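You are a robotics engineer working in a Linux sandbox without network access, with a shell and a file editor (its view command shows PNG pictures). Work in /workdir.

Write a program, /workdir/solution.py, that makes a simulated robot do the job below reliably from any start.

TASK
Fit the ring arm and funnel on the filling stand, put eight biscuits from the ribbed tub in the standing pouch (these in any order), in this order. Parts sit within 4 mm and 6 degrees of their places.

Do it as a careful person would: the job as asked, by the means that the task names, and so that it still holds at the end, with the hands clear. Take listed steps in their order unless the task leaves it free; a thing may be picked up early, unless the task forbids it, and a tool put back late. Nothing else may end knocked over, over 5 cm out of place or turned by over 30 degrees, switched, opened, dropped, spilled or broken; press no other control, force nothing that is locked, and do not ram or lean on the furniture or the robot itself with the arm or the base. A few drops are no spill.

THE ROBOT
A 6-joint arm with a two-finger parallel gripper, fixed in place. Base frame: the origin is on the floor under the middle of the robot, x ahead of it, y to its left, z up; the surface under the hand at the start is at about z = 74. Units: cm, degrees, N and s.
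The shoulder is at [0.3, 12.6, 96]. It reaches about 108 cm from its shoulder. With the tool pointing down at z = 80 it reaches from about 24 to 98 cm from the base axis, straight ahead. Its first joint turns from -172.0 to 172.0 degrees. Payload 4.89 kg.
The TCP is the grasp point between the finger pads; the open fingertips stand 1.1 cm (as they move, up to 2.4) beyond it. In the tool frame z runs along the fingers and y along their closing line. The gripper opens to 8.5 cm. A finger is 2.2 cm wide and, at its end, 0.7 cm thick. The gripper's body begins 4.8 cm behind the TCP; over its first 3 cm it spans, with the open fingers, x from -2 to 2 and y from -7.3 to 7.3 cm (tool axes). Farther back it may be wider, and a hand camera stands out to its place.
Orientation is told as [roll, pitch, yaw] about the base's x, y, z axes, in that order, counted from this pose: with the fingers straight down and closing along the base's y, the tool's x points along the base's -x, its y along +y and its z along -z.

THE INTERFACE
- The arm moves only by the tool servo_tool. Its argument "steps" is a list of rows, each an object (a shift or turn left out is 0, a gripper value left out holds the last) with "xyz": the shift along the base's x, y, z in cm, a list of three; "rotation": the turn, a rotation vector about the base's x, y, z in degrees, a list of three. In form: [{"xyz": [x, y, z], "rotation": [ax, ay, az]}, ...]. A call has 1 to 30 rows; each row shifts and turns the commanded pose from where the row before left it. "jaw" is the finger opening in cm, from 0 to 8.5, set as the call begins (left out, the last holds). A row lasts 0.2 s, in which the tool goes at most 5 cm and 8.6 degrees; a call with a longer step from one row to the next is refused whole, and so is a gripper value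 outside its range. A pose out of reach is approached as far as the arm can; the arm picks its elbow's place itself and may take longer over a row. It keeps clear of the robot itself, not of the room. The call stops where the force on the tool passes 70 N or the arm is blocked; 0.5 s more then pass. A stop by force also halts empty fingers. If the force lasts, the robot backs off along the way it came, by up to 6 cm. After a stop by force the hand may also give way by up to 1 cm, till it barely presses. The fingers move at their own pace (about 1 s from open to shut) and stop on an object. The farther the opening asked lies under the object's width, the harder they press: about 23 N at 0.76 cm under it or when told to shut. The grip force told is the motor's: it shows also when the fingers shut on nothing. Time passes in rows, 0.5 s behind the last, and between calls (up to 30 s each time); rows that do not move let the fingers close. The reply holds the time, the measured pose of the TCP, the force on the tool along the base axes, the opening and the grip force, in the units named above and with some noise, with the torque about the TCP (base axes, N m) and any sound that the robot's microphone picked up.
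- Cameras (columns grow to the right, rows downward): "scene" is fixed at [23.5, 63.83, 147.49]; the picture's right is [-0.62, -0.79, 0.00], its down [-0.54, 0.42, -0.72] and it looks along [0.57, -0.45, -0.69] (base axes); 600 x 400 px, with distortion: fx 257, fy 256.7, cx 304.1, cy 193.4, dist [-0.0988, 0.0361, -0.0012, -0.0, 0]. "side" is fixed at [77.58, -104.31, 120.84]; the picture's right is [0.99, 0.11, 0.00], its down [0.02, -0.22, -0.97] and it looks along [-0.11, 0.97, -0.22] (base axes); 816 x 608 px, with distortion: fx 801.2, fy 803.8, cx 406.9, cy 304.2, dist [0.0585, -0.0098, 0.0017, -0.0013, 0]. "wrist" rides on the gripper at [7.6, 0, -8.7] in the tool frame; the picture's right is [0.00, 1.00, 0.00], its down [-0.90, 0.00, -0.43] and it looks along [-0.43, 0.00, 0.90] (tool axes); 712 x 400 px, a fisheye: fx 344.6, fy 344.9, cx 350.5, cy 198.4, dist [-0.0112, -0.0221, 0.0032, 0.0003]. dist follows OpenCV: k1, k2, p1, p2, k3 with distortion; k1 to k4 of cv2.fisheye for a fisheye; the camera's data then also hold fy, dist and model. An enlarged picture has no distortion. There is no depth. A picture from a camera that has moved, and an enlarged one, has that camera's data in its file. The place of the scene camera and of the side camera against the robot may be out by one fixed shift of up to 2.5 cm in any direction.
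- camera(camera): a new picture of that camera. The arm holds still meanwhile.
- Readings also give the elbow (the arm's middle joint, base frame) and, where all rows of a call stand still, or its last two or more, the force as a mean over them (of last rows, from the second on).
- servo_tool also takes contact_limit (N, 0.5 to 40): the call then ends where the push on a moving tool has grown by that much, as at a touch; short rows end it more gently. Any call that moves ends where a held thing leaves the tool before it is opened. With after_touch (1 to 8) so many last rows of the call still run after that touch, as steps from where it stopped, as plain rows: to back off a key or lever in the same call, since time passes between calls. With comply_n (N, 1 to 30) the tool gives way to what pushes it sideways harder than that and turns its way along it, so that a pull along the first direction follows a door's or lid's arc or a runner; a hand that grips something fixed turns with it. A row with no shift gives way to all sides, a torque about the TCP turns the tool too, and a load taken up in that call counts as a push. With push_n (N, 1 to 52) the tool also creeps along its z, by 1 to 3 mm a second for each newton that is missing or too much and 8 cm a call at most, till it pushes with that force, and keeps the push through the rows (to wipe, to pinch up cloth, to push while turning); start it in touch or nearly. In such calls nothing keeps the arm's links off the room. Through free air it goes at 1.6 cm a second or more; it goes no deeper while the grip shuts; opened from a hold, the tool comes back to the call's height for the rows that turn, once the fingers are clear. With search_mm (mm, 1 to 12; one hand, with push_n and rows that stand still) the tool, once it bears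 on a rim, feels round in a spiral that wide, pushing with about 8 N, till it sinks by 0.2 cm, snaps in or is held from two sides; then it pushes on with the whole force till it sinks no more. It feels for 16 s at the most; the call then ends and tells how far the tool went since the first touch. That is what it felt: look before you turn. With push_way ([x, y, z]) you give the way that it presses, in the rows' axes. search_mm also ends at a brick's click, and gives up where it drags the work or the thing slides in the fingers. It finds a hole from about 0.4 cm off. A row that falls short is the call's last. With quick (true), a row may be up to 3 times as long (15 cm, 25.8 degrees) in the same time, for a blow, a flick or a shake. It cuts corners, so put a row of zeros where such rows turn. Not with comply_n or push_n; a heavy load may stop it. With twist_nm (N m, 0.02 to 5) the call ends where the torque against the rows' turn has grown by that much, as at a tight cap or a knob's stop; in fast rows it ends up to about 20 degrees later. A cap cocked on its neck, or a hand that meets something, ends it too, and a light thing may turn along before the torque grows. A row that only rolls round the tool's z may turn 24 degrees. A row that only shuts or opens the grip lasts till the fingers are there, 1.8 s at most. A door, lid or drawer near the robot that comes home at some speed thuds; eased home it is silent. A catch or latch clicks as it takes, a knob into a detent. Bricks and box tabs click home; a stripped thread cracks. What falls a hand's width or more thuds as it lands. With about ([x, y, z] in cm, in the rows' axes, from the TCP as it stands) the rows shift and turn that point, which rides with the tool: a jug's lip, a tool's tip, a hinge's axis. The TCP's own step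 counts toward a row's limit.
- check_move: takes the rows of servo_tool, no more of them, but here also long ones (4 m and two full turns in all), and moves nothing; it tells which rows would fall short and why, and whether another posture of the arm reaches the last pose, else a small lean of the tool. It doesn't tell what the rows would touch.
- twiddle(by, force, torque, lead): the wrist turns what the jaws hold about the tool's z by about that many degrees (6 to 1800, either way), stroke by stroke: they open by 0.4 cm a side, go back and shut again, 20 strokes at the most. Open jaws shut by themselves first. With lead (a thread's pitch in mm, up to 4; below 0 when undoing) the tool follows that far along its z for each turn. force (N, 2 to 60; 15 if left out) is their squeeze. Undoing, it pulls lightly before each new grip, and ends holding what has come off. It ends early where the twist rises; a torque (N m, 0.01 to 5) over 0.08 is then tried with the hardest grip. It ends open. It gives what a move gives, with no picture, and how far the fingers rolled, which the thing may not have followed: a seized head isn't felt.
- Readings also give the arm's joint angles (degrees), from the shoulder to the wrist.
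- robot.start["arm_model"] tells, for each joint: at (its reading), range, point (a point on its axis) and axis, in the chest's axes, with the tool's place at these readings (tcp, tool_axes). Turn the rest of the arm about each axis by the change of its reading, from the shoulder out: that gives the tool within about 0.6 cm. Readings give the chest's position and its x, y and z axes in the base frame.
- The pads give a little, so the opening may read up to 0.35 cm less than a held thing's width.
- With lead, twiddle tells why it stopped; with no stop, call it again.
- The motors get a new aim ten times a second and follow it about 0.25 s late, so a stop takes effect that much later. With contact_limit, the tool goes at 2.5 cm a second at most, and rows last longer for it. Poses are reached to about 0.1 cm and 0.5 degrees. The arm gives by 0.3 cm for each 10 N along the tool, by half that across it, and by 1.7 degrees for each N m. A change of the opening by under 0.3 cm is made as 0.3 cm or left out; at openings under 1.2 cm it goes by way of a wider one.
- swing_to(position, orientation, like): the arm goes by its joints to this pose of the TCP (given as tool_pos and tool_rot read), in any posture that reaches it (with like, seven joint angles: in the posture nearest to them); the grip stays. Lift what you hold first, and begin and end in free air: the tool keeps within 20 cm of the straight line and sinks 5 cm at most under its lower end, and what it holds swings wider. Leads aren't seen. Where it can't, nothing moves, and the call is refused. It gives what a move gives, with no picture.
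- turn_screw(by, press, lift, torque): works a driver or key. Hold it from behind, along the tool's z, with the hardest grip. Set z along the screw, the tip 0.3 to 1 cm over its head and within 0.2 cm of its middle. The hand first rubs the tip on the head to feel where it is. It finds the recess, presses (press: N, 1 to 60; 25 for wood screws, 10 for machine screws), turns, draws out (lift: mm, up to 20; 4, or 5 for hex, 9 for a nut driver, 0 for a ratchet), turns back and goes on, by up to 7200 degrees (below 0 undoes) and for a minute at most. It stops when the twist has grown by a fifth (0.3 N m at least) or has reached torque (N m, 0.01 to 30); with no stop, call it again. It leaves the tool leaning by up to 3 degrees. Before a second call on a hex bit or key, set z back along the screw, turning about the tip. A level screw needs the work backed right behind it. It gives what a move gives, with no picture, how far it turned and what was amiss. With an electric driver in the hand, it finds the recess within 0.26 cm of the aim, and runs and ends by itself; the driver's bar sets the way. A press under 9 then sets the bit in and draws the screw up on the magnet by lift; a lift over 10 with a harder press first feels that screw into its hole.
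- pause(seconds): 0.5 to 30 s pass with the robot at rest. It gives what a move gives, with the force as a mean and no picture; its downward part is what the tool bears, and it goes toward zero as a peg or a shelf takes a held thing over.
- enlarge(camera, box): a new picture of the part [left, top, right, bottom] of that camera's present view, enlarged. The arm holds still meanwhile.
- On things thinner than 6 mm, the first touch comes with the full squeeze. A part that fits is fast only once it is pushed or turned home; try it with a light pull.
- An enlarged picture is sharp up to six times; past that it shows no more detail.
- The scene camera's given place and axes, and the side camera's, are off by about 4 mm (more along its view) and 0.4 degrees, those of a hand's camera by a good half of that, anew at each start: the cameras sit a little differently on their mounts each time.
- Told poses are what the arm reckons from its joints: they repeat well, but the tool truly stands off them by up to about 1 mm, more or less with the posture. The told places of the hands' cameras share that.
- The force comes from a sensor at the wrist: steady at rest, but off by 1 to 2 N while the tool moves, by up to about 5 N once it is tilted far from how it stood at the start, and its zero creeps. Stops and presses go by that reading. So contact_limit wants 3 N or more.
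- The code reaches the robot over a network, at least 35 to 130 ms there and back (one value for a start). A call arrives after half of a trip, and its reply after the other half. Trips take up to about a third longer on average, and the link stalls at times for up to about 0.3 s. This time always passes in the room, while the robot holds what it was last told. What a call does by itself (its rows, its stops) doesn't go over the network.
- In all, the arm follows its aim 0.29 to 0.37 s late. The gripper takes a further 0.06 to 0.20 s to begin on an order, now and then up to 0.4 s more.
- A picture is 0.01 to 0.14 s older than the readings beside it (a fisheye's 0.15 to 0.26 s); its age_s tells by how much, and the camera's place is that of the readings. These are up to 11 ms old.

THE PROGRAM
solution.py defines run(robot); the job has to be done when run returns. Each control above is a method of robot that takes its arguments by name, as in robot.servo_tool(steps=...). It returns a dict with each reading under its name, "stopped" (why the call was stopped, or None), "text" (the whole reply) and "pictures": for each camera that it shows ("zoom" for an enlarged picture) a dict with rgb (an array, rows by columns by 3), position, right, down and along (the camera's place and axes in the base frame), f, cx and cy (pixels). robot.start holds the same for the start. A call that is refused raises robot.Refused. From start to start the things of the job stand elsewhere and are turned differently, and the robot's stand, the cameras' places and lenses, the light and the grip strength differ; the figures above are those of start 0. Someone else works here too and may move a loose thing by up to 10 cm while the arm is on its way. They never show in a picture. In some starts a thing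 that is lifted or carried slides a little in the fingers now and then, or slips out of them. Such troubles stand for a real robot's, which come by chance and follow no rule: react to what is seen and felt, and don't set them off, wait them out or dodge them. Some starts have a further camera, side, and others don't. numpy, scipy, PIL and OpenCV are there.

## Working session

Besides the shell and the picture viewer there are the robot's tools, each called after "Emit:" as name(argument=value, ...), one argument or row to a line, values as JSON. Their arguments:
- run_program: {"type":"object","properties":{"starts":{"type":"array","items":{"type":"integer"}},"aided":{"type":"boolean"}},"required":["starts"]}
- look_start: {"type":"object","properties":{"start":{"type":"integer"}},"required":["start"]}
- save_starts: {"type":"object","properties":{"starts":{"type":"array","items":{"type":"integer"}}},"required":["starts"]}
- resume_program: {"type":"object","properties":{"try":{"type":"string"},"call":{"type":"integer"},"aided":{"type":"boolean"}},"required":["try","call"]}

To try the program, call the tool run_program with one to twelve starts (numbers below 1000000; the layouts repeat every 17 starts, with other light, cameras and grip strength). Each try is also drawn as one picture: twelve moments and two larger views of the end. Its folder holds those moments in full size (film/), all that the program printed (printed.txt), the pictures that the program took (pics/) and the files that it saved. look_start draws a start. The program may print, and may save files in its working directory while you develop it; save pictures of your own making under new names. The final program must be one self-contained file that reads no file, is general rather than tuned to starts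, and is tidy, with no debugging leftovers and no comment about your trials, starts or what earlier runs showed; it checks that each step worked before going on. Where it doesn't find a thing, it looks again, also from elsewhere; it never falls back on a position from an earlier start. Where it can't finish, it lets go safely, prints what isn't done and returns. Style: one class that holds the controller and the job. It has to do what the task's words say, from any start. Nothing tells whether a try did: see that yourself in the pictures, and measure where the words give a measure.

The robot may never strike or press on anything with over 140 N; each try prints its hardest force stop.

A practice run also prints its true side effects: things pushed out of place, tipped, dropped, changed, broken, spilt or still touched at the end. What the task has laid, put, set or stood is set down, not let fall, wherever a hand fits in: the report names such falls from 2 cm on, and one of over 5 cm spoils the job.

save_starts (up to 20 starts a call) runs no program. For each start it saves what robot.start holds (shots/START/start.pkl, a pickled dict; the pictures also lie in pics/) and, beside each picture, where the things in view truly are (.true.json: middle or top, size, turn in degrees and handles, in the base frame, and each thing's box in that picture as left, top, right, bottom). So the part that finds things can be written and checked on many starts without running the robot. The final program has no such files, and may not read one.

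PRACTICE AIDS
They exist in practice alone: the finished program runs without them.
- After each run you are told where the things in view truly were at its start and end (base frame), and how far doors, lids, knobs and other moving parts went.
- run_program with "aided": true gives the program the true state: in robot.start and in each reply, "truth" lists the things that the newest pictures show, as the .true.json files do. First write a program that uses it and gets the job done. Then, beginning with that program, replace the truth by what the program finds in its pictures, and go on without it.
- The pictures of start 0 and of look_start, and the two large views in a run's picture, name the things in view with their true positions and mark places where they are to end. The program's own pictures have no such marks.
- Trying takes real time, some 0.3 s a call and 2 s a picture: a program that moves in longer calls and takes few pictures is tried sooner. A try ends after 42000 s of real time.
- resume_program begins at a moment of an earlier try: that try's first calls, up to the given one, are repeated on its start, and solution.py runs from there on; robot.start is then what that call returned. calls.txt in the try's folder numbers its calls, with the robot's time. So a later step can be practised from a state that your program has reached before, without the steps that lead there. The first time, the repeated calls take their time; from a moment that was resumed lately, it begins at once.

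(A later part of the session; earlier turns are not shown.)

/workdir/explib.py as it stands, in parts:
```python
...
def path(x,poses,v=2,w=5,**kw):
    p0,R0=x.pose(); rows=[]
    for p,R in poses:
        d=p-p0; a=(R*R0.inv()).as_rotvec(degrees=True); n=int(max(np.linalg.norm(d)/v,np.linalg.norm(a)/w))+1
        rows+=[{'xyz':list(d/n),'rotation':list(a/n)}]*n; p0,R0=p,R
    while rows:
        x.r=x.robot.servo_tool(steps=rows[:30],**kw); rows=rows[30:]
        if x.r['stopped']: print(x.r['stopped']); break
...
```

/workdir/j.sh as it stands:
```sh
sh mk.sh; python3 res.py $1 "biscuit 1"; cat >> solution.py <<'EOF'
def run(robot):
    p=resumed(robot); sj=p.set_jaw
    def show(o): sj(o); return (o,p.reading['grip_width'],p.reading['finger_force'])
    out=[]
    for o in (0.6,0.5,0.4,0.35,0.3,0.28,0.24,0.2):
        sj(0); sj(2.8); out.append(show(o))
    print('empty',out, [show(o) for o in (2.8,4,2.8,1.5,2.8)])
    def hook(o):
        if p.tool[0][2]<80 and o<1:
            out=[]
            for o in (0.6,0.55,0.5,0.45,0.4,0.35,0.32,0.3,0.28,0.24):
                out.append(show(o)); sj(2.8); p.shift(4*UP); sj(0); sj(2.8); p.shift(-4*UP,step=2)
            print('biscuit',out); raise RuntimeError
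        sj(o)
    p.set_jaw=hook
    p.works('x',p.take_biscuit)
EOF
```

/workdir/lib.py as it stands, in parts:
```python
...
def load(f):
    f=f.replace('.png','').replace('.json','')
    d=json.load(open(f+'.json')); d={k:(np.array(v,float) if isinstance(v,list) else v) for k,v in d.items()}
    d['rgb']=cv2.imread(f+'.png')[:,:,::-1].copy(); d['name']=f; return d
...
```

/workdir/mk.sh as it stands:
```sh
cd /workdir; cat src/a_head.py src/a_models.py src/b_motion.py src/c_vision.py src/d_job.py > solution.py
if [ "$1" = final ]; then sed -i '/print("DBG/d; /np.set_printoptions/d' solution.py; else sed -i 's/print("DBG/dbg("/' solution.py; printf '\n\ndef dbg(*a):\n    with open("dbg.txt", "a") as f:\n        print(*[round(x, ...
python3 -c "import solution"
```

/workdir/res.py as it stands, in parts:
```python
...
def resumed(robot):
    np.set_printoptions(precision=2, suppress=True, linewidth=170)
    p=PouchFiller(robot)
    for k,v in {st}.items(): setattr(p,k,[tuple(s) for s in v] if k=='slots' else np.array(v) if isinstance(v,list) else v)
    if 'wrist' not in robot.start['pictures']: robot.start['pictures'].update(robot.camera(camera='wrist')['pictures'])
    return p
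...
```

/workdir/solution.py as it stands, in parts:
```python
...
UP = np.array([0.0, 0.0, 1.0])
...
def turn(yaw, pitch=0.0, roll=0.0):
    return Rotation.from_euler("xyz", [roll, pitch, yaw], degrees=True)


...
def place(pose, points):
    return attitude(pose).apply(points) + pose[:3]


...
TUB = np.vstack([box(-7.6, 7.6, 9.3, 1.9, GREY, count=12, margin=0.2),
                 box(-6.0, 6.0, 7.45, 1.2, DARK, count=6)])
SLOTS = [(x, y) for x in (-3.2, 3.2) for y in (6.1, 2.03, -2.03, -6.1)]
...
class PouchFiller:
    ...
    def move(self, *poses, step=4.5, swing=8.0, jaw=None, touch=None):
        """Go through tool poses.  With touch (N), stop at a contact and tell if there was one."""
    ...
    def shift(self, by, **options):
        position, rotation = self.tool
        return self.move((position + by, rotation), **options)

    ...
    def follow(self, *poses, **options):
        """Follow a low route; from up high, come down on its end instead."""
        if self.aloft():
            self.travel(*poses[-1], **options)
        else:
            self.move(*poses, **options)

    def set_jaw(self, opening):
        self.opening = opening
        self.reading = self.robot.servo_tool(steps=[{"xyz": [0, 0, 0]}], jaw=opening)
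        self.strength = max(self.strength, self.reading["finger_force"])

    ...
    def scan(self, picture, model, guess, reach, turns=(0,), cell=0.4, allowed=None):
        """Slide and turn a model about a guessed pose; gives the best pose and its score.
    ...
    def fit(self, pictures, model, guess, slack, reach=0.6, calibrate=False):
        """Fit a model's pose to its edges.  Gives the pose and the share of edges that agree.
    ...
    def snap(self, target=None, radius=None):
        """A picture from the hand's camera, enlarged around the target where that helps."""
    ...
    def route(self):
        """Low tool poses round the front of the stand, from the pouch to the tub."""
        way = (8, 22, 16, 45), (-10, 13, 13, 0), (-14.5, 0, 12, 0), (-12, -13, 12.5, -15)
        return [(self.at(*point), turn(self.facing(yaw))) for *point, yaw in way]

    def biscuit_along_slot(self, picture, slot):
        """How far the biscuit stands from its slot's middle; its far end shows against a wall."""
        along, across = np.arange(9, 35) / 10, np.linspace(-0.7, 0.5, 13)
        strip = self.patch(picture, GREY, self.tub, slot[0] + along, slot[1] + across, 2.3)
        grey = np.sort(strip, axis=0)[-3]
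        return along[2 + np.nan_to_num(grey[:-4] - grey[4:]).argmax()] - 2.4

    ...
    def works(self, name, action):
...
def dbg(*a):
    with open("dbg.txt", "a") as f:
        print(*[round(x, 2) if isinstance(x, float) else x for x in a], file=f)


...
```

```bash
cd /workdir && python3 - <<'EOF'
import glob,re,os
seen={}
for d in sorted(glob.glob('runs/*_start*')):
    f=d+'/dbg.txt'
    if not os.path.exists(f): continue
    t=open(f).read()
    st=re.findall(r"'strength': ([\d.]+)",t)
    g=[(float(a),float(b)) for a,b in re.findall(r"grasp ([\d.]+) ([\d.]+)",t)]
    allf=max([b for a,b in g],default=0)
    L=t.split('\n')
    bis=[]
    for i,l in enumerate(L):
        if l.strip().startswith('tub') and i+1<len(L) and L[i+1].strip().startswith('grasp'):
            a,b=L[i+1].split()[1:3]; bis.append((float(a),float(b)))
    if len(bis)>=4:
        s=int(d.split('start')[1])
        seen[s]=(d,allf,bis)
for s,(d,allf,bis) in sorted(seen.items()):
    b=[x for x in bis if x[1]>2]
    print(s,s%17,d[5:8],allf,'w',min(x[0] for x in b),max(x[0] for x in b),'f',min(x[1] for x in b),max(x[1] for x in b))
EOF
ls shots | head -30; python3 - <<'EOF'
import json,glob
for d in sorted(glob.glob('/workdir/shots/*'),key=lambda s:int(s.split('/')[-1])):
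    fs=glob.glob(d+'/**/*.true.json',recursive=True)
    for f in fs:
        T=json.load(open(f))
        T=T if isinstance(T,list) else T.get('things',T)
        b=[t for t in T if t['name']=='biscuit']
        if b: print(d.split('/')[-1],b[0].get('size')); break
EOF
```

```text
28 11 027 21.2 w 0.53 0.59 f 18.5 20.3
30 13 027 41.1 w 0.41 0.51 f 36.9 38.0
32 15 027 27.1 w 0.51 0.57 f 24.3 25.4
33 16 027 24.2 w 0.53 0.59 f 21.7 22.4
35 1 027 40.3 w 0.44 0.52 f 36.1 37.4
42 8 027 38.9 w 0.47 0.47 f 35.3 36.0
43 9 047 21.3 w 0.65 0.68 f 19.9 21.0
44 10 047 21.7 w 0.6 0.68 f 19.0 20.7
45 11 047 34.5 w 0.59 0.68 f 32.1 33.0
46 12 053 30.5 w 0.51 0.71 f 12.7 30.5
47 13 033 30.2 w 0.49 0.61 f 6.3 26.8
48 14 033 35.6 w 0.48 0.61 f 8.8 32.5
49 15 033 31.4 w 0.53 0.59 f 7.3 29.3
50 16 033 24.5 w 0.48 0.6 f 4.5 6.1
51 0 047 38.6 w 0.47 0.56 f 35.0 36.0
52 1 033 28.3 w 0.56 0.59 f 6.2 7.5
53 2 033 35.4 w 0.48 0.59 f 8.7 32.6
54 3 033 22.0 w 0.5 0.61 f 4.6 20.3
55 4 047 38.2 w 0.56 0.65 f 35.9 37.0
59 8 047 28.3 w 0.61 0.68 f 26.8 27.5
60 9 047 27.3 w 0.56 0.64 f 24.5 26.5
61 10 061 42.1 w 0.65 0.68 f 16.0 16.9
62 11 061 29.2 w 0.64 0.67 f 11.5 12.4
63 12 061 33.3 w 0.65 0.68 f 12.7 13.9
64 13 061 26.7 w 0.6 0.69 f 22.6 24.6
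65 14 061 44.3 w 0.65 0.73 f 16.9 17.9
66 15 061 26.5 w 0.64 0.73 f 10.0 11.7
67 16 061 45.5 w 0.64 0.72 f 17.4 18.7
68 0 061 34.6 w 0.6 0.68 f 30.9 33.0
69 1 061 24.1 w 0.63 0.66 f 22.7 24.1
73 5 061 33.4 w 0.64 0.72 f 12.7 14.3
74 6 061 35.5 w 0.56 0.64 f 31.7 32.6
75 7 061 36.3 w 0.65 0.71 f 13.6 15.1
76 8 071 28.3 w 0.66 0.73 f 10.5 12.4
77 9 071 21.2 w 0.62 0.7 f 19.6 21.2
78 10 071 27.4 w 0.58 0.64 f 23.6 25.4
79 11 071 41.1 w 0.64 0.72 f 15.1 16.6
80 12 071 21.2 w 0.64 0.67 f 19.9 20.7
81 13 071 26.3 w 0.65 0.72 f 9.8 11.6
82 14 071 22.2 w 0.64 0.67 f 20.8 22.2
83 15 071 35.4 w 0.64 0.72 f 13.3 14.9
84 16 071 39.4 w 0.65 0.68 f 14.7 16.1
85 0 071 44.2 w 0.58 0.65 f 39.0 42.4
86 1 071 41.4 w 0.64 0.68 f 15.5 16.9
87 2 071 21.3 w 0.64 0.67 f 19.6 20.7
88 3 073 42.2 w 0.48 0.56 f 38.2 39.5
0
1
10
11
12
13
14
15
16
2
3
4
5
6
7
8
9
0 [4.8, 4.3, 0.8]
1 [4.2, 4.5, 0.7]
2 [4.2, 4.5, 0.7]
3 [4.8, 4.3, 0.8]
4 [4.6, 4.0, 0.8]
5 [4.8, 4.3, 0.8]
6 [4.6, 4.0, 0.8]
7 [4.8, 4.3, 0.8]
8 [4.8, 4.3, 0.8]
9 [4.6, 4.0, 0.8]
10 [4.2, 4.5, 0.7]
11 [4.2, 4.5, 0.7]
12 [4.8, 4.3, 0.8]
13 [4.2, 4.5, 0.7]
14 [4.2, 4.5, 0.7]
15 [4.2, 4.5, 0.7]
16 [4.6, 4.0, 0.8]
```

```bash
cd /workdir && for r in 061_start64 071_start78 061_start68 061_start74; do grep -o "'strength': [0-9.]*" runs/$r/dbg.txt | uniq | tr '\n' ' '; echo; done; sed -n 88,140p runs/074_start88/calls.txt | cut -c1-200; sh j.sh 071_start86
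```

```text
'strength': 0.0 'strength': 26.7 
'strength': 0.0 'strength': 26.4 'strength': 26.9 'strength': 27.4 
'strength': 0.0 'strength': 33.5 'strength': 33.7 'strength': 34.5 'strength': 34.6 
'strength': 0.0 'strength': 34.6 'strength': 35.1 'strength': 35.5 
88 150.8 s camera
89 152.1 s servo_tool
90 153.6 s servo_tool
91 154.8 s servo_tool
92 155.9 s servo_tool
93 157.3 s servo_tool
94 158.6 s servo_tool
95 159.7 s servo_tool
96 161.2 s servo_tool
97 162.4 s servo_tool
98 163.3 s servo_tool
99 164.8 s servo_tool
100 166.0 s servo_tool
101 167.1 s servo_tool
102 168.6 s servo_tool
103 170.0 s servo_tool
104 171.5 s servo_tool
105 172.8 s servo_tool
106 174.1 s servo_tool
107 175.6 s servo_tool
108 177.0 s servo_tool
109 178.5 s servo_tool
110 180.0 s servo_tool
111 181.5 s servo_tool
112 182.9 s servo_tool
113 184.2 s servo_tool
114 185.5 s servo_tool
115 186.8 s servo_tool
116 188.0 s servo_tool
117 189.3 s servo_tool
118 195.4 s servo_tool
119 196.6 s servo_tool
120 198.1 s servo_tool
121 199.1 s pause
122 199.2 s camera
123 200.3 s servo_tool
124 202.2 s servo_tool
125 203.4 s servo_tool
126 204.7 s servo_tool
127 205.7 s servo_tool
128 206.9 s servo_tool
129 208.4 s servo_tool
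130 209.7 s servo_tool
131 211.1 s servo_tool
132 212.4 s servo_tool
133 213.2 s servo_tool
134 214.9 s servo_tool
135 216.2 s servo_tool
136 217.5 s servo_tool
137 218.7 s servo_tool
138 220.0 s servo_tool
139 220.9 s servo_tool
140 222.1 s servo_tool
 step put biscuit 1 in 166.3 call 98
```

Emit:
resume_program(
  try="071_start86",
  call=98,
)

```text
start 86: the program ran to its end; ended at 291 s after 97 calls; force stops 0; side effects: fill pouch was pushed out of place; picture: runs/075_start86/film.png
truly, at the start (base frame, cm): ring arm middle [50.4, 25.6, 76.0], turned -164.0 degrees; wide funnel middle [67.1, 43.2, 78.3], turned 83.0 degrees; biscuit middle [85.5, 2.5, 76.3], turned -37.0 degrees; standing pouch middle [75.0, 19.8, 82.0]; biscuit middle [82.4, -4.9, 76.3], turned -27.0 degrees; biscuit middle [93.2, 2.9, 76.3], turned -38.0 degrees; biscuit middle [92.0, -0.9, 76.3], turned -27.0 degrees; biscuit middle [88.1, 5.6, 76.4], turned -26.0 degrees; biscuit middle [90.1, -4.5, 76.3], turned -27.0 degrees; biscuit middle [84.4, -1.5, 76.4], turned -26.0 degrees; biscuit middle [87.6, -7.7, 76.3], turned -38.0 degrees; ring rest middle [54.6, 27.8, 75.0], turned -45.0 degrees
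truly, at the end (base frame, cm): ring arm middle [76.8, 21.6, 95.2], turned -45.0 degrees; wide funnel middle [75.0, 19.7, 95.2], turned 80.0 degrees; biscuit middle [85.5, 2.5, 76.3], turned -37.0 degrees; standing pouch middle [68.9, 45.4, 76.8]; biscuit middle [82.4, -4.9, 76.3], turned -27.0 degrees; biscuit middle [93.2, 2.9, 76.3], turned -37.0 degrees; biscuit middle [92.0, -0.9, 76.3], turned -27.0 degrees; biscuit middle [88.1, 5.6, 76.3], turned -25.0 degrees; biscuit middle [90.1, -4.5, 76.3], turned -27.0 degrees; biscuit middle [84.4, -1.4, 76.4], turned -26.0 degrees; biscuit middle [87.6, -7.7, 76.3], turned -37.0 degrees; ribbed tub middle [88.2, -0.9, 75.1], turned -28.0 degrees; leaflet middle [103.6, 25.2, 87.3], turned -46.0 degrees; ring rest middle [54.6, 27.8, 75.0], turned -45.0 degrees; tea towel middle [113.5, -25.2, 76.3], its own corners [[110.7, -13.6, 77.4], [103.9, -23.0, 74.1], [116.3, -29.0, 79.8], [124.8, -22.9, 74.5]], 26% lying open
truly, parts that move: light switch rocker turns from -7 (shut) to 7 (open) degrees: 7 at the start, 7 to 7 on the way, 7 at the end
empty [(0.6, 0.6, 0.1), (0.5, 0.6, 0.0), (0.4, 0.4, 0.0), (0.35, 0.4, 0.0), (0.3, 0.2, 0.1), (0.28, 0.2, 0.1), (0.24, 0.2, 0.0), (0.2, 0.2, 0.0)] [(2.8, 2.81, 0.0), (4, 4.0, 0.2), (2.8, 2.81, 0.1), (1.5, 1.48, 0.0), (2.8, 2.81, 0.1)]
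biscuit [(0.6, 0.72, 3.0), (0.55, 0.6, 32.3), (0.5, 0.56, 38.3), (0.45, 0.56, 7.0), (0.4, 0.56, 7.2), (0.35, 0.52, 38.7), (0.32, 0.52, 38.3), (0.3, 0.52, 15.1), (0.28, 0.52, 14.4), (0.24, 0.52, 14.4)]
Trouble (x):
```

```bash
cd /workdir && diff -r src_v71 src; grep -A1 "^ *tub" runs/071_start86/dbg.txt | grep -v '^--' | cut -c1-150; grep -A1 "^ *tub" runs/073_start88/dbg.txt | grep -v '^--'| cut -c1-150; cat runs/075_start86/dbg.txt | cut -c1-150
```

```text
diff -r src_v71/a_head.py src/a_head.py
2a3,5
> A biscuit let go over the funnel would fall the whole length of the pouch.  So the pouch is
> laid down beside the stand, the biscuits are set into it, and it is stood back under the funnel.
> 
diff -r src_v71/d_job.py src/d_job.py
247c247
<         """Take the empty pouch by the lip of its label wall; only the pads go in."""
---
>         """Take the standing pouch by the lip of its label wall; only the pads go in."""
303,304d302
<             pose, agree = self.fit([picture], LYING_POUCH, pose, [2, 2, 0, 5, 0, 10])
<             print("DBG lying", turn(-self.bed()[1]).apply(pose[:3] - self.bed()[0]), pose[3:], score, agree)
306c304,305
<                 self.pouch = pose
---
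>                 self.pouch = self.fit([picture], LYING_POUCH, pose, [2, 2, 0, 5, 0, 10])[0]
>                 print("DBG lying", turn(-self.bed()[1]).apply(self.pouch[:3] - self.bed()[0]), self.pouch[3:], score)
365c364,365
<         if self.pouch_lies() if self.failures else self.last_seen_lying():
---
>         lies = self.pouch_lies() if self.failures else self.last_seen_lying()
>         if lies:
386c386
<         height = 10 - 0.7 * (self.failures % 3)
---
>         height = 10                     # of the pinch: well over the biscuits
418,419c418,419
<         return [(self.at(*point), turn(self.facing(yaw))) for point, yaw in
<                 (((8, 22, 16), 45), ((-10, 13, 13), 0), ((-14.5, 0, 12), 0), ((-12, -13, 12.5), -15))]
---
>         way = (8, 22, 16, 45), (-10, 13, 13, 0), (-14.5, 0, 12, 0), (-12, -13, 12.5, -15)
>         return [(self.at(*point), turn(self.facing(yaw))) for *point, yaw in way]
538a539
>         """A tool pose told from the lower lip of the lying pouch."""
 tub [ 87.93  -0.97  74.     0.     0.   -28.21] 0.64 (-3.2, 6.1) -0.4
 grasp 0.68 16.9
 tub [ 87.98  -0.96  74.     0.     0.   -28.27] 0.71 (-3.2, 2.03) -0.7
 grasp 0.64 15.5
 tub [ 87.96  -0.98  74.     0.     0.   -28.08] 0.78 (-3.2, -2.03) 0.3
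 grasp 0.68 16.9
 tub [ 87.99  -0.94  74.     0.     0.   -27.62] 0.65 (-3.2, -6.1) -0.7
 grasp 0.68 16.4
 tub [ 88.09  -1.08  74.     0.     0.   -27.92] 0.86 (3.2, 6.1) -0.7
 grasp 0.64 15.8
 tub [ 88.12  -1.02  74.     0.     0.   -28.03] 0.9 (3.2, 2.03) -0.8
 grasp 0.68 15.5
 tub [ 88.13  -1.07  74.     0.     0.   -28.03] 0.9 (3.2, -2.03) -0.8
 grasp 0.68 16.2
 tub [ 88.16  -1.04  74.     0.     0.   -28.1 ] 0.84 (3.2, -6.1) -0.8
 grasp 0.64 15.6
 tub [ 83.59 -10.95  74.     0.     0.   -22.4 ] 0.56 (-3.2, 6.1) -0.8
 grasp 0.52 38.8
 tub [ 83.66 -11.    74.     0.     0.   -22.92] 0.75 (-3.2, 2.03) -0.8
 grasp 0.48 39.2
 tub [ 83.69 -11.    74.     0.     0.   -22.56] 0.75 (-3.2, -2.03) 0.2
 grasp 0.56 38.2
 tub [ 83.69 -10.95  74.     0.     0.   -22.46] 0.68 (-3.2, -6.1) -0.2
 grasp 0.48 38.7
 tub [ 83.83 -11.08  74.     0.     0.   -22.54] 0.86 (3.2, 6.1) -0.6
 grasp 0.52 38.7
 tub [ 83.86 -11.    74.     0.     0.   -22.67] 0.88 (3.2, 2.03) 0.0
 grasp 0.52 39.5
 tub [ 83.87 -11.03  74.     0.     0.   -22.53] 0.93 (3.2, -2.03) -0.3
 grasp 0.52 39.5
 tub [ 83.91 -11.01  74.     0.     0.   -22.58] 0.83 (3.2, -6.1) -0.8
 grasp 0.48 38.6
 tub [ 87.92  -1.    74.     0.     0.   -28.29] 0.61 (-3.2, 6.1) -0.4
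 trouble  291.4 [87.61  6.14 79.14] 2.81 0.1 None
```

Emit:
save_starts(
  starts=[64,68,74,78,85,86,88],
)

```text
shots/64: start.pkl, pics/000_scene.true.json, pics/000_wrist.true.json, pics/000_side.true.json
shots/68: start.pkl, pics/000_scene.true.json, pics/000_wrist.true.json, pics/000_side.true.json
shots/74: start.pkl, pics/000_scene.true.json, pics/000_wrist.true.json, pics/000_side.true.json
shots/78: start.pkl, pics/000_scene.true.json, pics/000_wrist.true.json, pics/000_side.true.json
shots/85: start.pkl, pics/000_scene.true.json, pics/000_wrist.true.json, pics/000_side.true.json
shots/86: start.pkl, pics/000_scene.true.json, pics/000_wrist.true.json, pics/000_side.true.json
shots/88: start.pkl, pics/000_scene.true.json, pics/000_wrist.true.json, pics/000_side.true.json
```

```bash
cd /workdir && python3 - <<'EOF'
import json,glob,pickle
for s in (64,68,74,78,85,86,88):
    d='/workdir/shots/%d'%s
    for f in glob.glob(d+'/**/*.true.json',recursive=True):
        T=json.load(open(f))
        T=T if isinstance(T,list) else T.get('things',T)
        b=[t for t in T if t['name']=='biscuit']
        if b: print(s,[t.get('size') for t in b][:3]); break
print(b[0])
EOF
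```

```text
64 [[4.2, 4.5, 0.7], [4.2, 4.5, 0.7], [4.8, 4.3, 0.8]]
68 [[4.8, 4.3, 0.8], [4.6, 4.0, 0.8], [4.8, 4.3, 0.8]]
74 [[4.6, 4.0, 0.8], [4.2, 4.5, 0.7], [4.2, 4.5, 0.7]]
78 [[4.2, 4.5, 0.7], [4.6, 4.0, 0.8], [4.8, 4.3, 0.8]]
85 [[4.8, 4.3, 0.8], [4.6, 4.0, 0.8], [4.8, 4.3, 0.8]]
86 [[4.2, 4.5, 0.7], [4.6, 4.0, 0.8], [4.2, 4.5, 0.7]]
88 [[4.8, 4.3, 0.8], [4.2, 4.5, 0.7], [4.6, 4.0, 0.8]]
{'name': 'biscuit', 'centre': [80.2, -12.0, 76.4], 'size': [4.8, 4.3, 0.8], 'yaw': -21.0, 'tilt': 100, 'foot_top_z': [74.1, 78.8]}
```

```bash
cd /workdir && cat > j.sh <<'XEOF'
sh mk.sh; python3 res.py $1 "biscuit 1"; cat >> solution.py <<EOF
PLAN=$2
EOF
cat >> solution.py <<'EOF'
def run(robot):
    p=resumed(robot); route=p.route()
    for slot,tests in zip(SLOTS,PLAN):
        p.follow(*route, (place(p.tub, [*slot, 12.5]), turn(p.tub[5]))); route=()
        p.set_jaw(0); p.set_jaw(2.8)
        picture=p.snap()
        pose = p.scan(picture, TUB, p.tub, 2, range(-6, 7, 2), 0.3)[0]
        p.tub, agree = p.fit([picture], TUB, pose, [2, 2, 0, 0, 0, 10])
        along = p.biscuit_along_slot(picture, slot)
        for h,o in tests:
            grip, rotation = place(p.tub, [slot[0] + along, slot[1], h]), turn(p.tub[5])
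            p.move((grip + 3 * UP, rotation), step=2.5)
            t=p.move((grip, rotation), step=1, touch=6)
            p.set_jaw(o); r=p.reading; r2=robot.pause(seconds=1.5)
            print(slot,h,o,'touch',t,'z',r['tool_pos'][2],r['grip_width'],r['finger_force'],r['contact_force'],'then',r2['grip_width'],r2['finger_force'], r.get('heard'))
            p.set_jaw(2.8); p.shift(5*UP,step=2)
    print(r['text'])
EOF
XEOF
sh j.sh 073_start88 "[[(4.8,0.28)],[(4.6,0.28)],[(4.4,0.28)],[(4.2,0.28)],[(5.0,0.45)],[(5.0,0.42)],[(4.5,0.42)],[(4.5,0.2)]]"
```

```text
 step put biscuit 1 in 150.7 call 87
```

Emit:
resume_program(
  try="073_start88",
  call=87,
)

```text
start 88: the program ran to its end; ended at 274 s after 89 calls; force stops 0; side effects: fill biscuit broken; fill biscuit broken; fill biscuit broken; fill pouch was pushed out of place; picture: runs/077_start88/film.png
truly, at the start (base frame, cm): ring arm middle [46.0, 17.3, 75.8], turned 14.0 degrees; wide funnel middle [70.1, 35.6, 78.3], turned -157.0 degrees; biscuit middle [80.2, -12.0, 76.4], turned -21.0 degrees; standing pouch middle [71.4, 9.2, 82.0]; biscuit middle [80.9, -8.0, 76.3], turned -32.0 degrees; biscuit middle [87.8, -10.8, 76.3], turned -21.0 degrees; biscuit middle [84.0, -17.9, 76.3], turned -32.0 degrees; biscuit middle [88.6, -6.9, 76.3], turned -32.0 degrees; biscuit middle [86.2, -14.5, 76.3], turned -21.0 degrees; biscuit middle [83.3, -4.6, 76.4], turned -21.0 degrees; biscuit middle [78.6, -15.6, 76.3], turned -21.0 degrees; ring rest middle [51.9, 16.6, 75.0], turned -40.0 degrees
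truly, at the end (base frame, cm): ring arm middle [73.3, 11.0, 95.2], turned -45.0 degrees; wide funnel middle [71.5, 9.1, 95.2], turned -157.0 degrees; biscuit middle [80.2, -12.3, 76.4], turned -19.0 degrees; standing pouch middle [66.7, 35.6, 76.8]; biscuit middle [80.8, -8.2, 76.2], turned -36.0 degrees; biscuit middle [87.7, -11.0, 76.3], turned -21.0 degrees; biscuit middle [83.9, -18.2, 76.2], turned -35.0 degrees; biscuit middle [88.5, -7.0, 76.3], turned -33.0 degrees; biscuit middle [86.2, -14.7, 76.3], turned -21.0 degrees; biscuit middle [83.2, -4.9, 76.3], turned -19.0 degrees; biscuit middle [78.5, -15.9, 76.2], turned -21.0 degrees; ribbed tub middle [83.9, -11.3, 75.1], turned -22.0 degrees; tea towel middle [109.9, -35.8, 76.3], its own corners [[107.1, -24.2, 77.4], [100.3, -33.6, 74.1], [112.8, -39.6, 79.8], [121.2, -33.5, 74.5]], 26% lying open; leaflet middle [101.5, 19.9, 87.3], turned -49.0 degrees
truly, parts that move: light switch rocker turns from -7 (shut) to 7 (open) degrees: 7 at the start, 7 to 7 on the way, 7 at the end
(-3.2, 6.1) 4.8 0.28 touch False z 78.87 0.52 38.1 [0.1, -0.5, 0.4] then 0.52 37.6 None
(-3.2, 2.03) 4.6 0.28 touch False z 78.66 0.52 39.0 [-0.3, -1.1, -0.2] then 0.48 38.6 None
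(-3.2, -2.03) 4.4 0.28 touch False z 78.42 0.6 37.4 [0.2, -0.3, 0.2] then 0.56 36.9 None
(-3.2, -6.1) 4.2 0.28 touch False z 78.36 0.52 35.0 [0.1, 1.8, 4.4] then 0.48 35.0 None
(3.2, 6.1) 5.0 0.45 touch False z 78.98 0.64 8.5 [0.5, 0.2, 0.5] then 0.64 8.6 None
(3.2, 2.03) 5.0 0.42 touch False z 78.99 0.56 37.6 [0.0, -0.3, 0.0] then 0.52 36.9 None
(3.2, -2.03) 4.5 0.42 touch False z 78.47 0.64 34.0 [0.0, 0.1, -0.2] then 0.64 33.8 None
(3.2, -6.1) 4.5 0.2 touch False z 78.56 0.48 39.1 [0.1, 0.2, 0.1] then 0.44 39.0 None
clock: 268.7
tool_pos: [83.8, -17.56, 78.56]
tool_rot: [0.0, -0.2, -22.1]
contact_force: [0.1, 0.2, 0.1]
mean force: [0.03, 0.11, 0.14]
wrist_torque: [-0.02, 0.02, 0.0]
grip_width: 0.48
finger_force: 39.1
joint angles: [-22.4, 53.3, 0.0, 65.2, 118.7, 90.0, -0.3]
elbow: [37.8, -12.31, 121.41]
joints allow a turn about the tool's z of: [170.0, -170.0]
chest position: [0.0, -0.0, 96.02]
chest axes: [[1.0, 0.0, 0.0], [0.0, 1.0, 0.0], [0.0, 0.0, 1.0]]
```

```bash
cd /workdir && grep -H "^ *edge" runs/*/dbg.txt | cut -c1-100 | tail -40; for d in runs/033_*; do echo $d $(grep -A1 "^ *tub" $d/dbg.txt | grep grasp | awk '{printf "%s/%s ",$2,$3}'); grep Trouble $d/printed.txt | cut -c1-140 | head -4; done; grep -n "set_jaw(0\.\|grasp(0.3" runs/033_start47/solution.py 2>/dev/null
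```

```text
runs/055_start43/dbg.txt: edge 4.7 4.75 1.0
runs/055_start43/dbg.txt: edge 4.35 4.39 1.3
runs/055_start43/dbg.txt: edge 4.0 4.07 1.3
runs/055_start43/dbg.txt: edge 3.65 3.89 2.8
runs/055_start43/dbg.txt: edge 3.3 3.56 5.7
runs/056_start43/dbg.txt: edge 4.7 4.75 1.0
runs/056_start43/dbg.txt: edge 4.35 4.39 1.3
runs/056_start43/dbg.txt: edge 4.0 4.36 5.5
runs/056_start43/dbg.txt: edge 3.65 4.32 13.0
runs/057_start44/dbg.txt: edge 4.7 4.76 0.8
runs/057_start44/dbg.txt: edge 4.35 4.21 10.3
runs/058_start50/dbg.txt: edge 4.7 4.71 0.0
runs/058_start50/dbg.txt: edge 4.35 4.39 0.0
runs/058_start50/dbg.txt: edge 4.0 4.0 0.3
runs/058_start50/dbg.txt: edge 3.65 3.68 0.1
runs/058_start50/dbg.txt: edge 3.3 3.29 0.0
runs/060_start50/dbg.txt: edge 4.7 4.76 0.8
runs/060_start50/dbg.txt: edge 4.35 4.16 7.0
runs/060_start50/dbg.txt: edge 4.0 4.16 3.2
runs/060_start50/dbg.txt: edge 3.65 4.12 11.8
runs/067_start61/dbg.txt: edge 4.7 4.76 0.8
runs/067_start61/dbg.txt: edge 4.35 4.52 9.4
runs/067_start61/dbg.txt: edge 4.7 4.76 0.5
runs/067_start61/dbg.txt: edge 4.35 4.4 1.3
runs/067_start61/dbg.txt: edge 4.0 4.32 13.9
runs/033_start43 0.61/5.6 0.58/5.0 0.61/4.8 0.58/5.3
runs/033_start44 0.6/5.3 0.57/4.9 0.6/5.0 0.52/4.2 0.57/4.8 0.57/5.0 0.57/4.6 0.57/4.3
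runs/033_start45 0.59/9.2 0.56/7.9 0.56/31.4 0.53/31.7 0.56/31.9 0.48/31.4 0.53/8.2 0.56/8.4
runs/033_start46 0.44/32.4 0.54/8.5 0.54/9.2 0.54/9.8 0.54/9.3 0.48/33.0 0.41/31.7 0.54/8.4
runs/033_start47 0.61/7.9 0.55/7.7 0.55/7.4 0.52/7.2 0.49/26.8 0.52/6.3 0.52/7.0 0.55/7.8
runs/033_start48 0.58/32.2 0.58/32.5 0.61/8.8 0.51/31.9 0.58/9.1 0.58/32.3 0.48/32.2 0.51/31.6
runs/033_start49 0.59/7.8 0.56/7.3 0.59/7.4 0.56/28.8 0.56/8.1 0.56/29.3 0.56/7.8 0.53/28.3
runs/033_start50 0.55/5.5 0.55/5.4 0.6/6.1 0.48/4.9 0.55/5.8 0.53/5.6 0.53/4.5 0.55/5.2
runs/033_start51 0.56/9.8 0.53/9.5
runs/033_start52 0.59/7.5 0.56/6.8 0.59/6.6 0.56/6.2 0.59/7.1 0.56/7.0 0.56/6.3 0.56/6.5
runs/033_start53 0.59/8.8 0.55/8.7 0.59/8.9 0.48/31.9 0.55/32.6 0.48/31.8 0.53/32.3 0.55/8.8
runs/033_start54 0.61/5.4 0.58/5.1 0.58/20.3 0.5/4.6 0.58/4.7 0.58/5.1 0.58/5.0 0.58/5.2
755:        self.grasp(0.3, 1.1, GENTLE)
```

```bash
cd /workdir && grep -n "GENTLE" runs/033_start47/solution.py; sed -n 725,760p runs/033_start47/solution.py; grep -n -A12 "def grasp" runs/033_start47/solution.py; for s in 43 51; do cat runs/033_start$s/printed.txt | cut -c1-200 | tail -5; done
```

```text
133:GENTLE = 0.41                               # jaws told to shut would crack a biscuit
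755:        self.grasp(0.3, 1.1, GENTLE)
            return pose if score > 0.65 else None

        return self.search("tub", TUB, 0, self.facing(-90) + np.arange(-90, 90, 4), confirm)

    def route(self):
        """Low tool poses round the front of the stand, from the pouch to the tub."""
        return [(self.at(*point), turn(self.facing(yaw))) for point, yaw in
                (((8, 22, 16), 45), ((-10, 13, 13), 0), ((-14.5, 0, 12), 0), ((-12, -13, 12.5), -15))]

    def biscuit_along_slot(self, picture, slot):
        """How far the biscuit stands from its slot's middle; its far end shows against a wall."""
        along = np.arange(9, 35) / 10
        strip = [place(self.tub, np.c_[slot[0] + along, slot[1] + y + 0 * along, 2.3 + 0 * along])
                 for y in np.linspace(-0.7, 0.5, 13)]
        grey = np.sort(self.sample(picture, GREY, self.project(picture, strip)), axis=0)[-3]
        return along[2 + np.nan_to_num(grey[:-4] - grey[4:]).argmax()] - 2.4

    def take_biscuit(self):
        slot = self.slots[0]
        self.move(*self.route(), (place(self.tub, [*slot, 12.5]), turn(self.tub[5])), jaw=2.8)
        picture = self.snap()
        pose, score = self.scan(picture, TUB, self.tub, 2, range(-6, 7, 2), 0.3)
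        self.tub, agree = self.fit([picture], TUB, pose, [2, 2, 0, 0, 0, 10])
        self.require(agree > 0.4, "the tub is no longer where it was seen")
        along = self.biscuit_along_slot(picture, slot)
        dbg(" tub", self.tub, score, agree, slot, along)
        grip, rotation = place(self.tub, [slot[0] + along, slot[1], 5.8]), turn(self.tub[5])
        self.move((grip + 2.5 * UP, rotation), step=2.5)
        self.require(not self.move((grip, rotation), step=1, touch=6), "the fingers met something")
        self.slots.append(self.slots.pop(0))
        self.grasp(0.3, 1.1, GENTLE)
        self.slots.pop()
        self.shift(6.7 * UP, step=2)

    def at_mouth(self, out, height, pitch, roll):
        yaw = self.pouch[5]
221:    def grasp(self, least, most, opening=0):
222-        self.set_jaw(opening)
223-        width = self.reading["grip_width"]
224-        dbg(" grasp", width, self.reading["finger_force"])
225-        self.require(self.holding() and least < width < most, f"the fingers closed to {width:.2f} cm")
226-        self.trail = [self.tool]
227-
228-    def release(self, opening):
229-        self.require(self.holding(), "the hand is empty")
230-        self.trail = []
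231-        self.set_jaw(opening)
232-
233-    def withdraw(self):
put biscuit 4 in: stopped in row 17: the held thing left the tool; the commanded pose is now the measured one
put biscuit 2 in: stopped in row 19: the held thing left the tool; the commanded pose is now the measured one
```

```bash
cd /workdir && python3 - <<'EOF'
s=open('j.sh').read()
s=s.replace("for h,o in tests:\n","for h,w,o in tests:\n            p.set_jaw(0); p.set_jaw(w); w=p.reading['grip_width']\n").replace("print(slot,h,o,'touch',t,'z',r['tool_pos'][2],r['grip_width'],r['finger_force'],r['contact_force'],'then',r2['grip_width'],r2['finger_force'], r.get('heard'))","print(h,w,o,'->',r['grip_width'],r['finger_force'],r2['finger_force'])").replace("    print(r['text'])\n","")
open('j.sh','w').write(s)
EOF
sh j.sh 073_start88 "[[(5,2.9,0.38),(5,2.9,0.38)],[(5,2.9,0.38),(5,2.95,0.43)],[(5,2.95,0.43),(5,2.85,0.33)],[(5,2.85,0.33),(5,2.8,0.48)],[(5,2.8,0.48),(5,2.8,0.48)],[(5,2.8,0.48),(5,2.0,0.28)],[(5,2.1,0.38),(5,2.1,0.38)],[(5,2.95,0.43),(5,2.9,0.38)]]"
```

```text
 step put biscuit 1 in 150.7 call 87
```

Emit:
resume_program(
  try="073_start88",
  call=87,
)

```text
start 88: the program ran to its end; ended at 386 s after 169 calls; force stops 0; side effects: fill biscuit broken; fill biscuit broken; fill biscuit broken; fill pouch was pushed out of place; picture: runs/078_start88/film.png
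truly, at the start (base frame, cm): ring arm middle [46.0, 17.3, 75.8], turned 14.0 degrees; wide funnel middle [70.1, 35.6, 78.3], turned -157.0 degrees; biscuit middle [80.2, -12.0, 76.4], turned -21.0 degrees; standing pouch middle [71.4, 9.2, 82.0]; biscuit middle [80.9, -8.0, 76.3], turned -32.0 degrees; biscuit middle [87.8, -10.8, 76.3], turned -21.0 degrees; biscuit middle [84.0, -17.9, 76.3], turned -32.0 degrees; biscuit middle [88.6, -6.9, 76.3], turned -32.0 degrees; biscuit middle [86.2, -14.5, 76.3], turned -21.0 degrees; biscuit middle [83.3, -4.6, 76.4], turned -21.0 degrees; biscuit middle [78.6, -15.6, 76.3], turned -21.0 degrees; ring rest middle [51.9, 16.6, 75.0], turned -40.0 degrees
truly, at the end (base frame, cm): ring arm middle [73.3, 11.0, 95.2], turned -45.0 degrees; wide funnel middle [71.5, 9.1, 95.2], turned -157.0 degrees; biscuit middle [80.2, -12.1, 76.4], turned -20.0 degrees; standing pouch middle [66.7, 35.6, 76.8]; biscuit middle [80.8, -8.0, 76.2], turned -37.0 degrees; biscuit middle [87.7, -10.9, 76.2], turned -21.0 degrees; biscuit middle [83.9, -18.0, 76.2], turned -36.0 degrees; biscuit middle [88.5, -6.8, 76.3], turned -33.0 degrees; biscuit middle [86.2, -14.6, 76.2], turned -21.0 degrees; biscuit middle [83.2, -4.7, 76.3], turned -19.0 degrees; biscuit middle [78.5, -15.7, 76.2], turned -21.0 degrees; ribbed tub middle [83.9, -11.1, 75.1], turned -22.0 degrees; tea towel middle [109.9, -35.8, 76.3], its own corners [[107.1, -24.2, 77.4], [100.3, -33.6, 74.1], [112.8, -39.6, 79.8], [121.2, -33.5, 74.5]], 26% lying open; leaflet middle [101.5, 19.9, 87.3], turned -49.0 degrees
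truly, parts that move: light switch rocker turns from -7 (shut) to 7 (open) degrees: 7 at the start, 7 to 7 on the way, 7 at the end
5 2.88 0.38 -> 0.56 35.9 36.0
5 2.88 0.38 -> 0.52 39.3 38.9
5 2.88 0.38 -> 0.52 38.5 37.8
5 3.0 0.43 -> 0.48 6.8 6.8
5 3.0 0.43 -> 0.68 9.9 9.4
5 2.88 0.33 -> 0.6 32.7 32.2
5 2.88 0.33 -> 0.48 35.3 34.7
5 2.8 0.48 -> 0.48 5.7 5.7
5 2.8 0.48 -> 0.64 8.5 8.6
5 2.8 0.48 -> 0.64 8.7 8.1
5 2.8 0.48 -> 0.68 9.4 9.1
5 2.0 0.28 -> 0.52 39.7 39.2
5 2.08 0.38 -> 0.56 37.7 37.3
5 2.08 0.38 -> 0.52 39.6 39.5
5 3.0 0.43 -> 0.68 8.3 8.7
5 2.88 0.38 -> 0.48 37.4 37.1
```

```bash
cd /workdir && cat > k.sh <<'XEOF'
sh mk.sh; python3 res.py $1 "fit the ring arm"; cat >> solution.py <<'EOF'
def run(robot):
    p=resumed(robot)
    def hook(a,b):
        for w,o in ((4.4,2.28),(4.4,2.08),(4.4,1.88),(4.4,2.15),(4.4,2.35),(4.5,2.18)):
            p.set_jaw(w); t=p.reading['clock']; w=p.reading['grip_width']; p.set_jaw(o); print(w,o,'->',p.reading['grip_width'],p.reading['finger_force'],round(p.reading['clock']-t,2))
        p.set_jaw(4.5); raise RuntimeError
    p.grasp=hook
    p.works('x',p.fit_ring_arm)
EOF
XEOF
sh k.sh 073_start88
```

```text
 step fit the ring arm 43.5 call 26
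```

Emit:
resume_program(
  try="073_start88",
  call=26,
)

```text
start 88: the program ran to its end; ended at 83 s after 27 calls; force stops 0; side effects: fill pouch was pushed out of place; picture: runs/079_start88/film.png
truly, at the start (base frame, cm): ring arm middle [46.0, 17.3, 75.8], turned 14.0 degrees; wide funnel middle [70.1, 35.6, 78.3], turned -157.0 degrees; biscuit middle [80.2, -12.0, 76.4], turned -21.0 degrees; standing pouch middle [71.4, 9.2, 82.0]; biscuit middle [80.9, -8.0, 76.3], turned -32.0 degrees; biscuit middle [87.8, -10.8, 76.3], turned -21.0 degrees; biscuit middle [84.0, -17.9, 76.3], turned -32.0 degrees; biscuit middle [88.6, -6.9, 76.3], turned -32.0 degrees; biscuit middle [86.2, -14.5, 76.3], turned -21.0 degrees; biscuit middle [83.3, -4.6, 76.4], turned -21.0 degrees; biscuit middle [78.6, -15.6, 76.3], turned -21.0 degrees; ring rest middle [51.9, 16.6, 75.0], turned -40.0 degrees
truly, at the end (base frame, cm): ring arm middle [46.0, 17.2, 75.8], turned 14.0 degrees; wide funnel middle [70.1, 35.6, 78.3], turned -157.0 degrees; biscuit middle [80.2, -12.0, 76.4], turned -21.0 degrees; standing pouch middle [61.6, 0.8, 81.2]; biscuit middle [80.9, -8.0, 76.3], turned -32.0 degrees; biscuit middle [87.8, -10.8, 76.3], turned -21.0 degrees; biscuit middle [84.0, -17.9, 76.3], turned -32.0 degrees; biscuit middle [88.6, -6.9, 76.3], turned -32.0 degrees; biscuit middle [86.2, -14.5, 76.3], turned -21.0 degrees; biscuit middle [83.3, -4.6, 76.4], turned -21.0 degrees; biscuit middle [78.6, -15.6, 76.3], turned -21.0 degrees; ring rest middle [51.9, 16.6, 75.0], turned -40.0 degrees
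4.52 2.28 -> 2.48 21.1 1.3
4.36 2.08 -> 2.48 24.2 1.9
4.48 1.88 -> 2.48 37.0 2.1
4.44 2.15 -> 2.48 20.7 2.1
4.36 2.35 -> 2.52 20.0 2.1
4.48 2.18 -> 2.52 21.0 1.9
Trouble (x):
```

```bash
cd /workdir && python3 - <<'EOF'
s=open('j.sh').read()
s=s.replace("            p.set_jaw(o); r=p.reading;","            seq=[]\n            for x in o: p.set_jaw(x); seq.append((x,p.reading['grip_width'],p.reading['finger_force']))\n            r=p.reading;").replace("print(h,w,o,'->',r['grip_width'],r['finger_force'],r2['finger_force'])","print(w,seq,r2['finger_force'])")
open('j.sh','w').write(s)
EOF
sh j.sh 073_start88 "[[(5,2.8,(0.66,0.35))],[(5,2.8,(0.66,0.28))],[(5,2.8,(0.47,0.15))],[(5,2.8,(0.47,0.3))],[(5,2.8,(0.86,0.55))],[(5,2.8,(0.86,0.28))],[(5,2.8,(0.47,0.47,0.45))],[(5,2.8,(0.47,0.55))]]"
```

```text
 step put biscuit 1 in 150.7 call 87
```

Emit:
resume_program(
  try="073_start88",
  call=87,
)

```text
start 88: the program ran to its end; ended at 305 s after 114 calls; force stops 0; side effects: fill biscuit broken; fill pouch was pushed out of place; picture: runs/080_start88/film.png
truly, at the start (base frame, cm): ring arm middle [46.0, 17.3, 75.8], turned 14.0 degrees; wide funnel middle [70.1, 35.6, 78.3], turned -157.0 degrees; biscuit middle [80.2, -12.0, 76.4], turned -21.0 degrees; standing pouch middle [71.4, 9.2, 82.0]; biscuit middle [80.9, -8.0, 76.3], turned -32.0 degrees; biscuit middle [87.8, -10.8, 76.3], turned -21.0 degrees; biscuit middle [84.0, -17.9, 76.3], turned -32.0 degrees; biscuit middle [88.6, -6.9, 76.3], turned -32.0 degrees; biscuit middle [86.2, -14.5, 76.3], turned -21.0 degrees; biscuit middle [83.3, -4.6, 76.4], turned -21.0 degrees; biscuit middle [78.6, -15.6, 76.3], turned -21.0 degrees; ring rest middle [51.9, 16.6, 75.0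], turned -40.0 degrees
truly, at the end (base frame, cm): ring arm middle [73.3, 11.0, 95.2], turned -45.0 degrees; wide funnel middle [71.5, 9.1, 95.2], turned -157.0 degrees; biscuit middle [80.2, -12.0, 76.4], turned -20.0 degrees; standing pouch middle [66.7, 35.6, 76.8]; biscuit middle [80.9, -8.0, 76.2], turned -34.0 degrees; biscuit middle [87.7, -10.8, 76.2], turned -21.0 degrees; biscuit middle [84.0, -17.9, 76.4], turned -27.0 degrees; biscuit middle [88.5, -6.8, 76.3], turned -32.0 degrees; biscuit middle [86.2, -14.5, 76.3], turned -21.0 degrees; biscuit middle [83.3, -4.7, 76.4], turned -20.0 degrees; biscuit middle [78.5, -15.7, 76.2], turned -21.0 degrees; ribbed tub middle [83.9, -11.1, 75.1], turned -22.0 degrees; tea towel middle [109.9, -35.8, 76.3], its own corners [[107.1, -24.2, 77.4], [100.3, -33.6, 74.1], [112.8, -39.6, 79.8], [121.2, -33.5, 74.5]], 26% lying open; leaflet middle [101.5, 19.9, 87.3], turned -49.0 degrees
truly, parts that move: light switch rocker turns from -7 (shut) to 7 (open) degrees: 7 at the start, 7 to 7 on the way, 7 at the end
2.8 [(0.66, 0.72, 3.1), (0.35, 0.56, 33.5)] 32.8
2.8 [(0.66, 0.68, 2.1), (0.28, 0.52, 35.3)] 35.2
2.8 [(0.47, 0.68, 9.5), (0.15, 0.68, 9.9)] 9.5
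2.8 [(0.47, 0.68, 9.3), (0.3, 0.52, 38.3)] 36.6
2.8 [(0.86, 0.8, 0.1), (0.55, 0.68, 2.3)] 2.2
2.8 [(0.86, 0.8, 0.1), (0.28, 0.6, 39.9)] 39.2
2.8 [(0.47, 0.68, 9.2), (0.47, 0.68, 9.3), (0.45, 0.68, 8.9)] 9.5
2.8 [(0.47, 0.68, 8.8), (0.55, 0.68, 8.4)] 8.4
```

```bash
cd /workdir && grep -H "Trouble\|Not done" runs/0{47,61,71,72}_*/printed.txt | cut -c1-220; ls runs/072_start99; cat runs/072_start99/calls.txt | sed -n 50,100p | tr '\n' ';'
```

```text
runs/061_start61/printed.txt:Trouble (fit the ring arm): stopped in row 4: the held thing left the tool; the commanded pose is now the measured one
runs/061_start66/printed.txt:Trouble (fit the ring arm): stopped in row 4: the held thing left the tool; the commanded pose is now the measured one
runs/061_start66/printed.txt:Trouble (fit the funnel): stopped in row 5: the held thing left the tool; the commanded pose is now the measured one
runs/061_start73/printed.txt:Trouble (put the pouch back): the pouch is caught
runs/061_start73/printed.txt:Trouble (put the pouch back): the standing pouch is not to be seen
runs/061_start73/printed.txt:Trouble (put the pouch back): the standing pouch is not to be seen
runs/061_start73/printed.txt:Trouble (put the pouch back): the standing pouch is not to be seen
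runs/061_start73/printed.txt:Trouble (put the pouch back): the standing pouch is not to be seen
runs/061_start73/printed.txt:Not done: put the pouch back; see that the funnel still sits
runs/071_start83/printed.txt:Trouble (fit the funnel): stopped in row 5: the held thing left the tool; the commanded pose is now the measured one
runs/071_start86/printed.txt:Trouble (fit the funnel): the part is no longer where it was seen
runs/072_start93/printed.txt:Trouble (put biscuit 4 in): the biscuit does not show in the pouch
runs/072_start93/printed.txt:Trouble (put biscuit 8 in): the tub is empty
runs/072_start93/printed.txt:Trouble (put biscuit 8 in): the tub is empty
runs/072_start93/printed.txt:Trouble (put biscuit 8 in): the tub is empty
runs/072_start93/printed.txt:Trouble (put biscuit 8 in): the tub is empty
runs/072_start93/printed.txt:Trouble (put biscuit 8 in): the tub is empty
runs/072_start93/printed.txt:Not done: put biscuit 8 in; see that no biscuit has stayed behind
runs/072_start99/printed.txt:Trouble (fit the funnel): stopped in row 5: the held thing left the tool; the commanded pose is now the measured one
runs/072_start99/printed.txt:Trouble (fit the funnel): stopped in row 9: the held thing left the tool; the commanded pose is now the measured one
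runs/072_start99/printed.txt:Trouble (fit the funnel): the funnel is not to be seen
runs/072_start99/printed.txt:Trouble (fit the funnel): the funnel is not to be seen
runs/072_start99/printed.txt:Trouble (fit the funnel): the funnel is not to be seen
runs/072_start99/printed.txt:Not done: fit the funnel; lay the pouch down; put biscuit 1 in; make room for biscuit 2; put biscuit 2 in; make room for biscuit 3; put biscuit 3 in; make room for biscuit 4; put biscuit 4 in
calls.txt
film
film.png
pics
printed.txt
solution.py
50 88.1 s pause;51 88.2 s enlarge;52 91.0 s servo_tool;53 92.1 s pause;54 92.3 s enlarge;55 96.0 s servo_tool;56 97.1 s pause;57 97.2 s enlarge;58 100.0 s servo_tool;59 101.5 s servo_tool;60 103.1 s servo_tool;61 104.6 s servo_tool;62 106.3 s servo_tool;63 109.6 s servo_tool;64 110.7 s pause;65 110.8 s camera;66 114.2 s servo_tool;67 115.4 s pause;68 115.5 s enlarge;69 119.3 s servo_tool;70 120.4 s pause;71 120.5 s enlarge;72 123.2 s servo_tool;73 124.8 s servo_tool;74 126.5 s servo_tool;75 128.7 s servo_tool;76 130.0 s servo_tool;77 131.3 s servo_tool;78 134.4 s servo_tool;79 135.5 s pause;80 135.7 s camera;81 137.6 s servo_tool;82 138.7 s pause;83 138.8 s camera;84 142.6 s servo_tool;85 143.7 s pause;86 143.8 s camera;87 146.9 s servo_tool;88 148.0 s pause;89 148.1 s camera;90 151.7 s servo_tool;91 152.8 s pause;92 152.9 s camera;93 153.8 s servo_tool;94 155.5 s servo_tool;95 158.2 s servo_tool;96 159.4 s pause;97 159.5 s camera;98 162.2 s servo_tool;99 163.5 s pause;100 163.6 s camera;
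```

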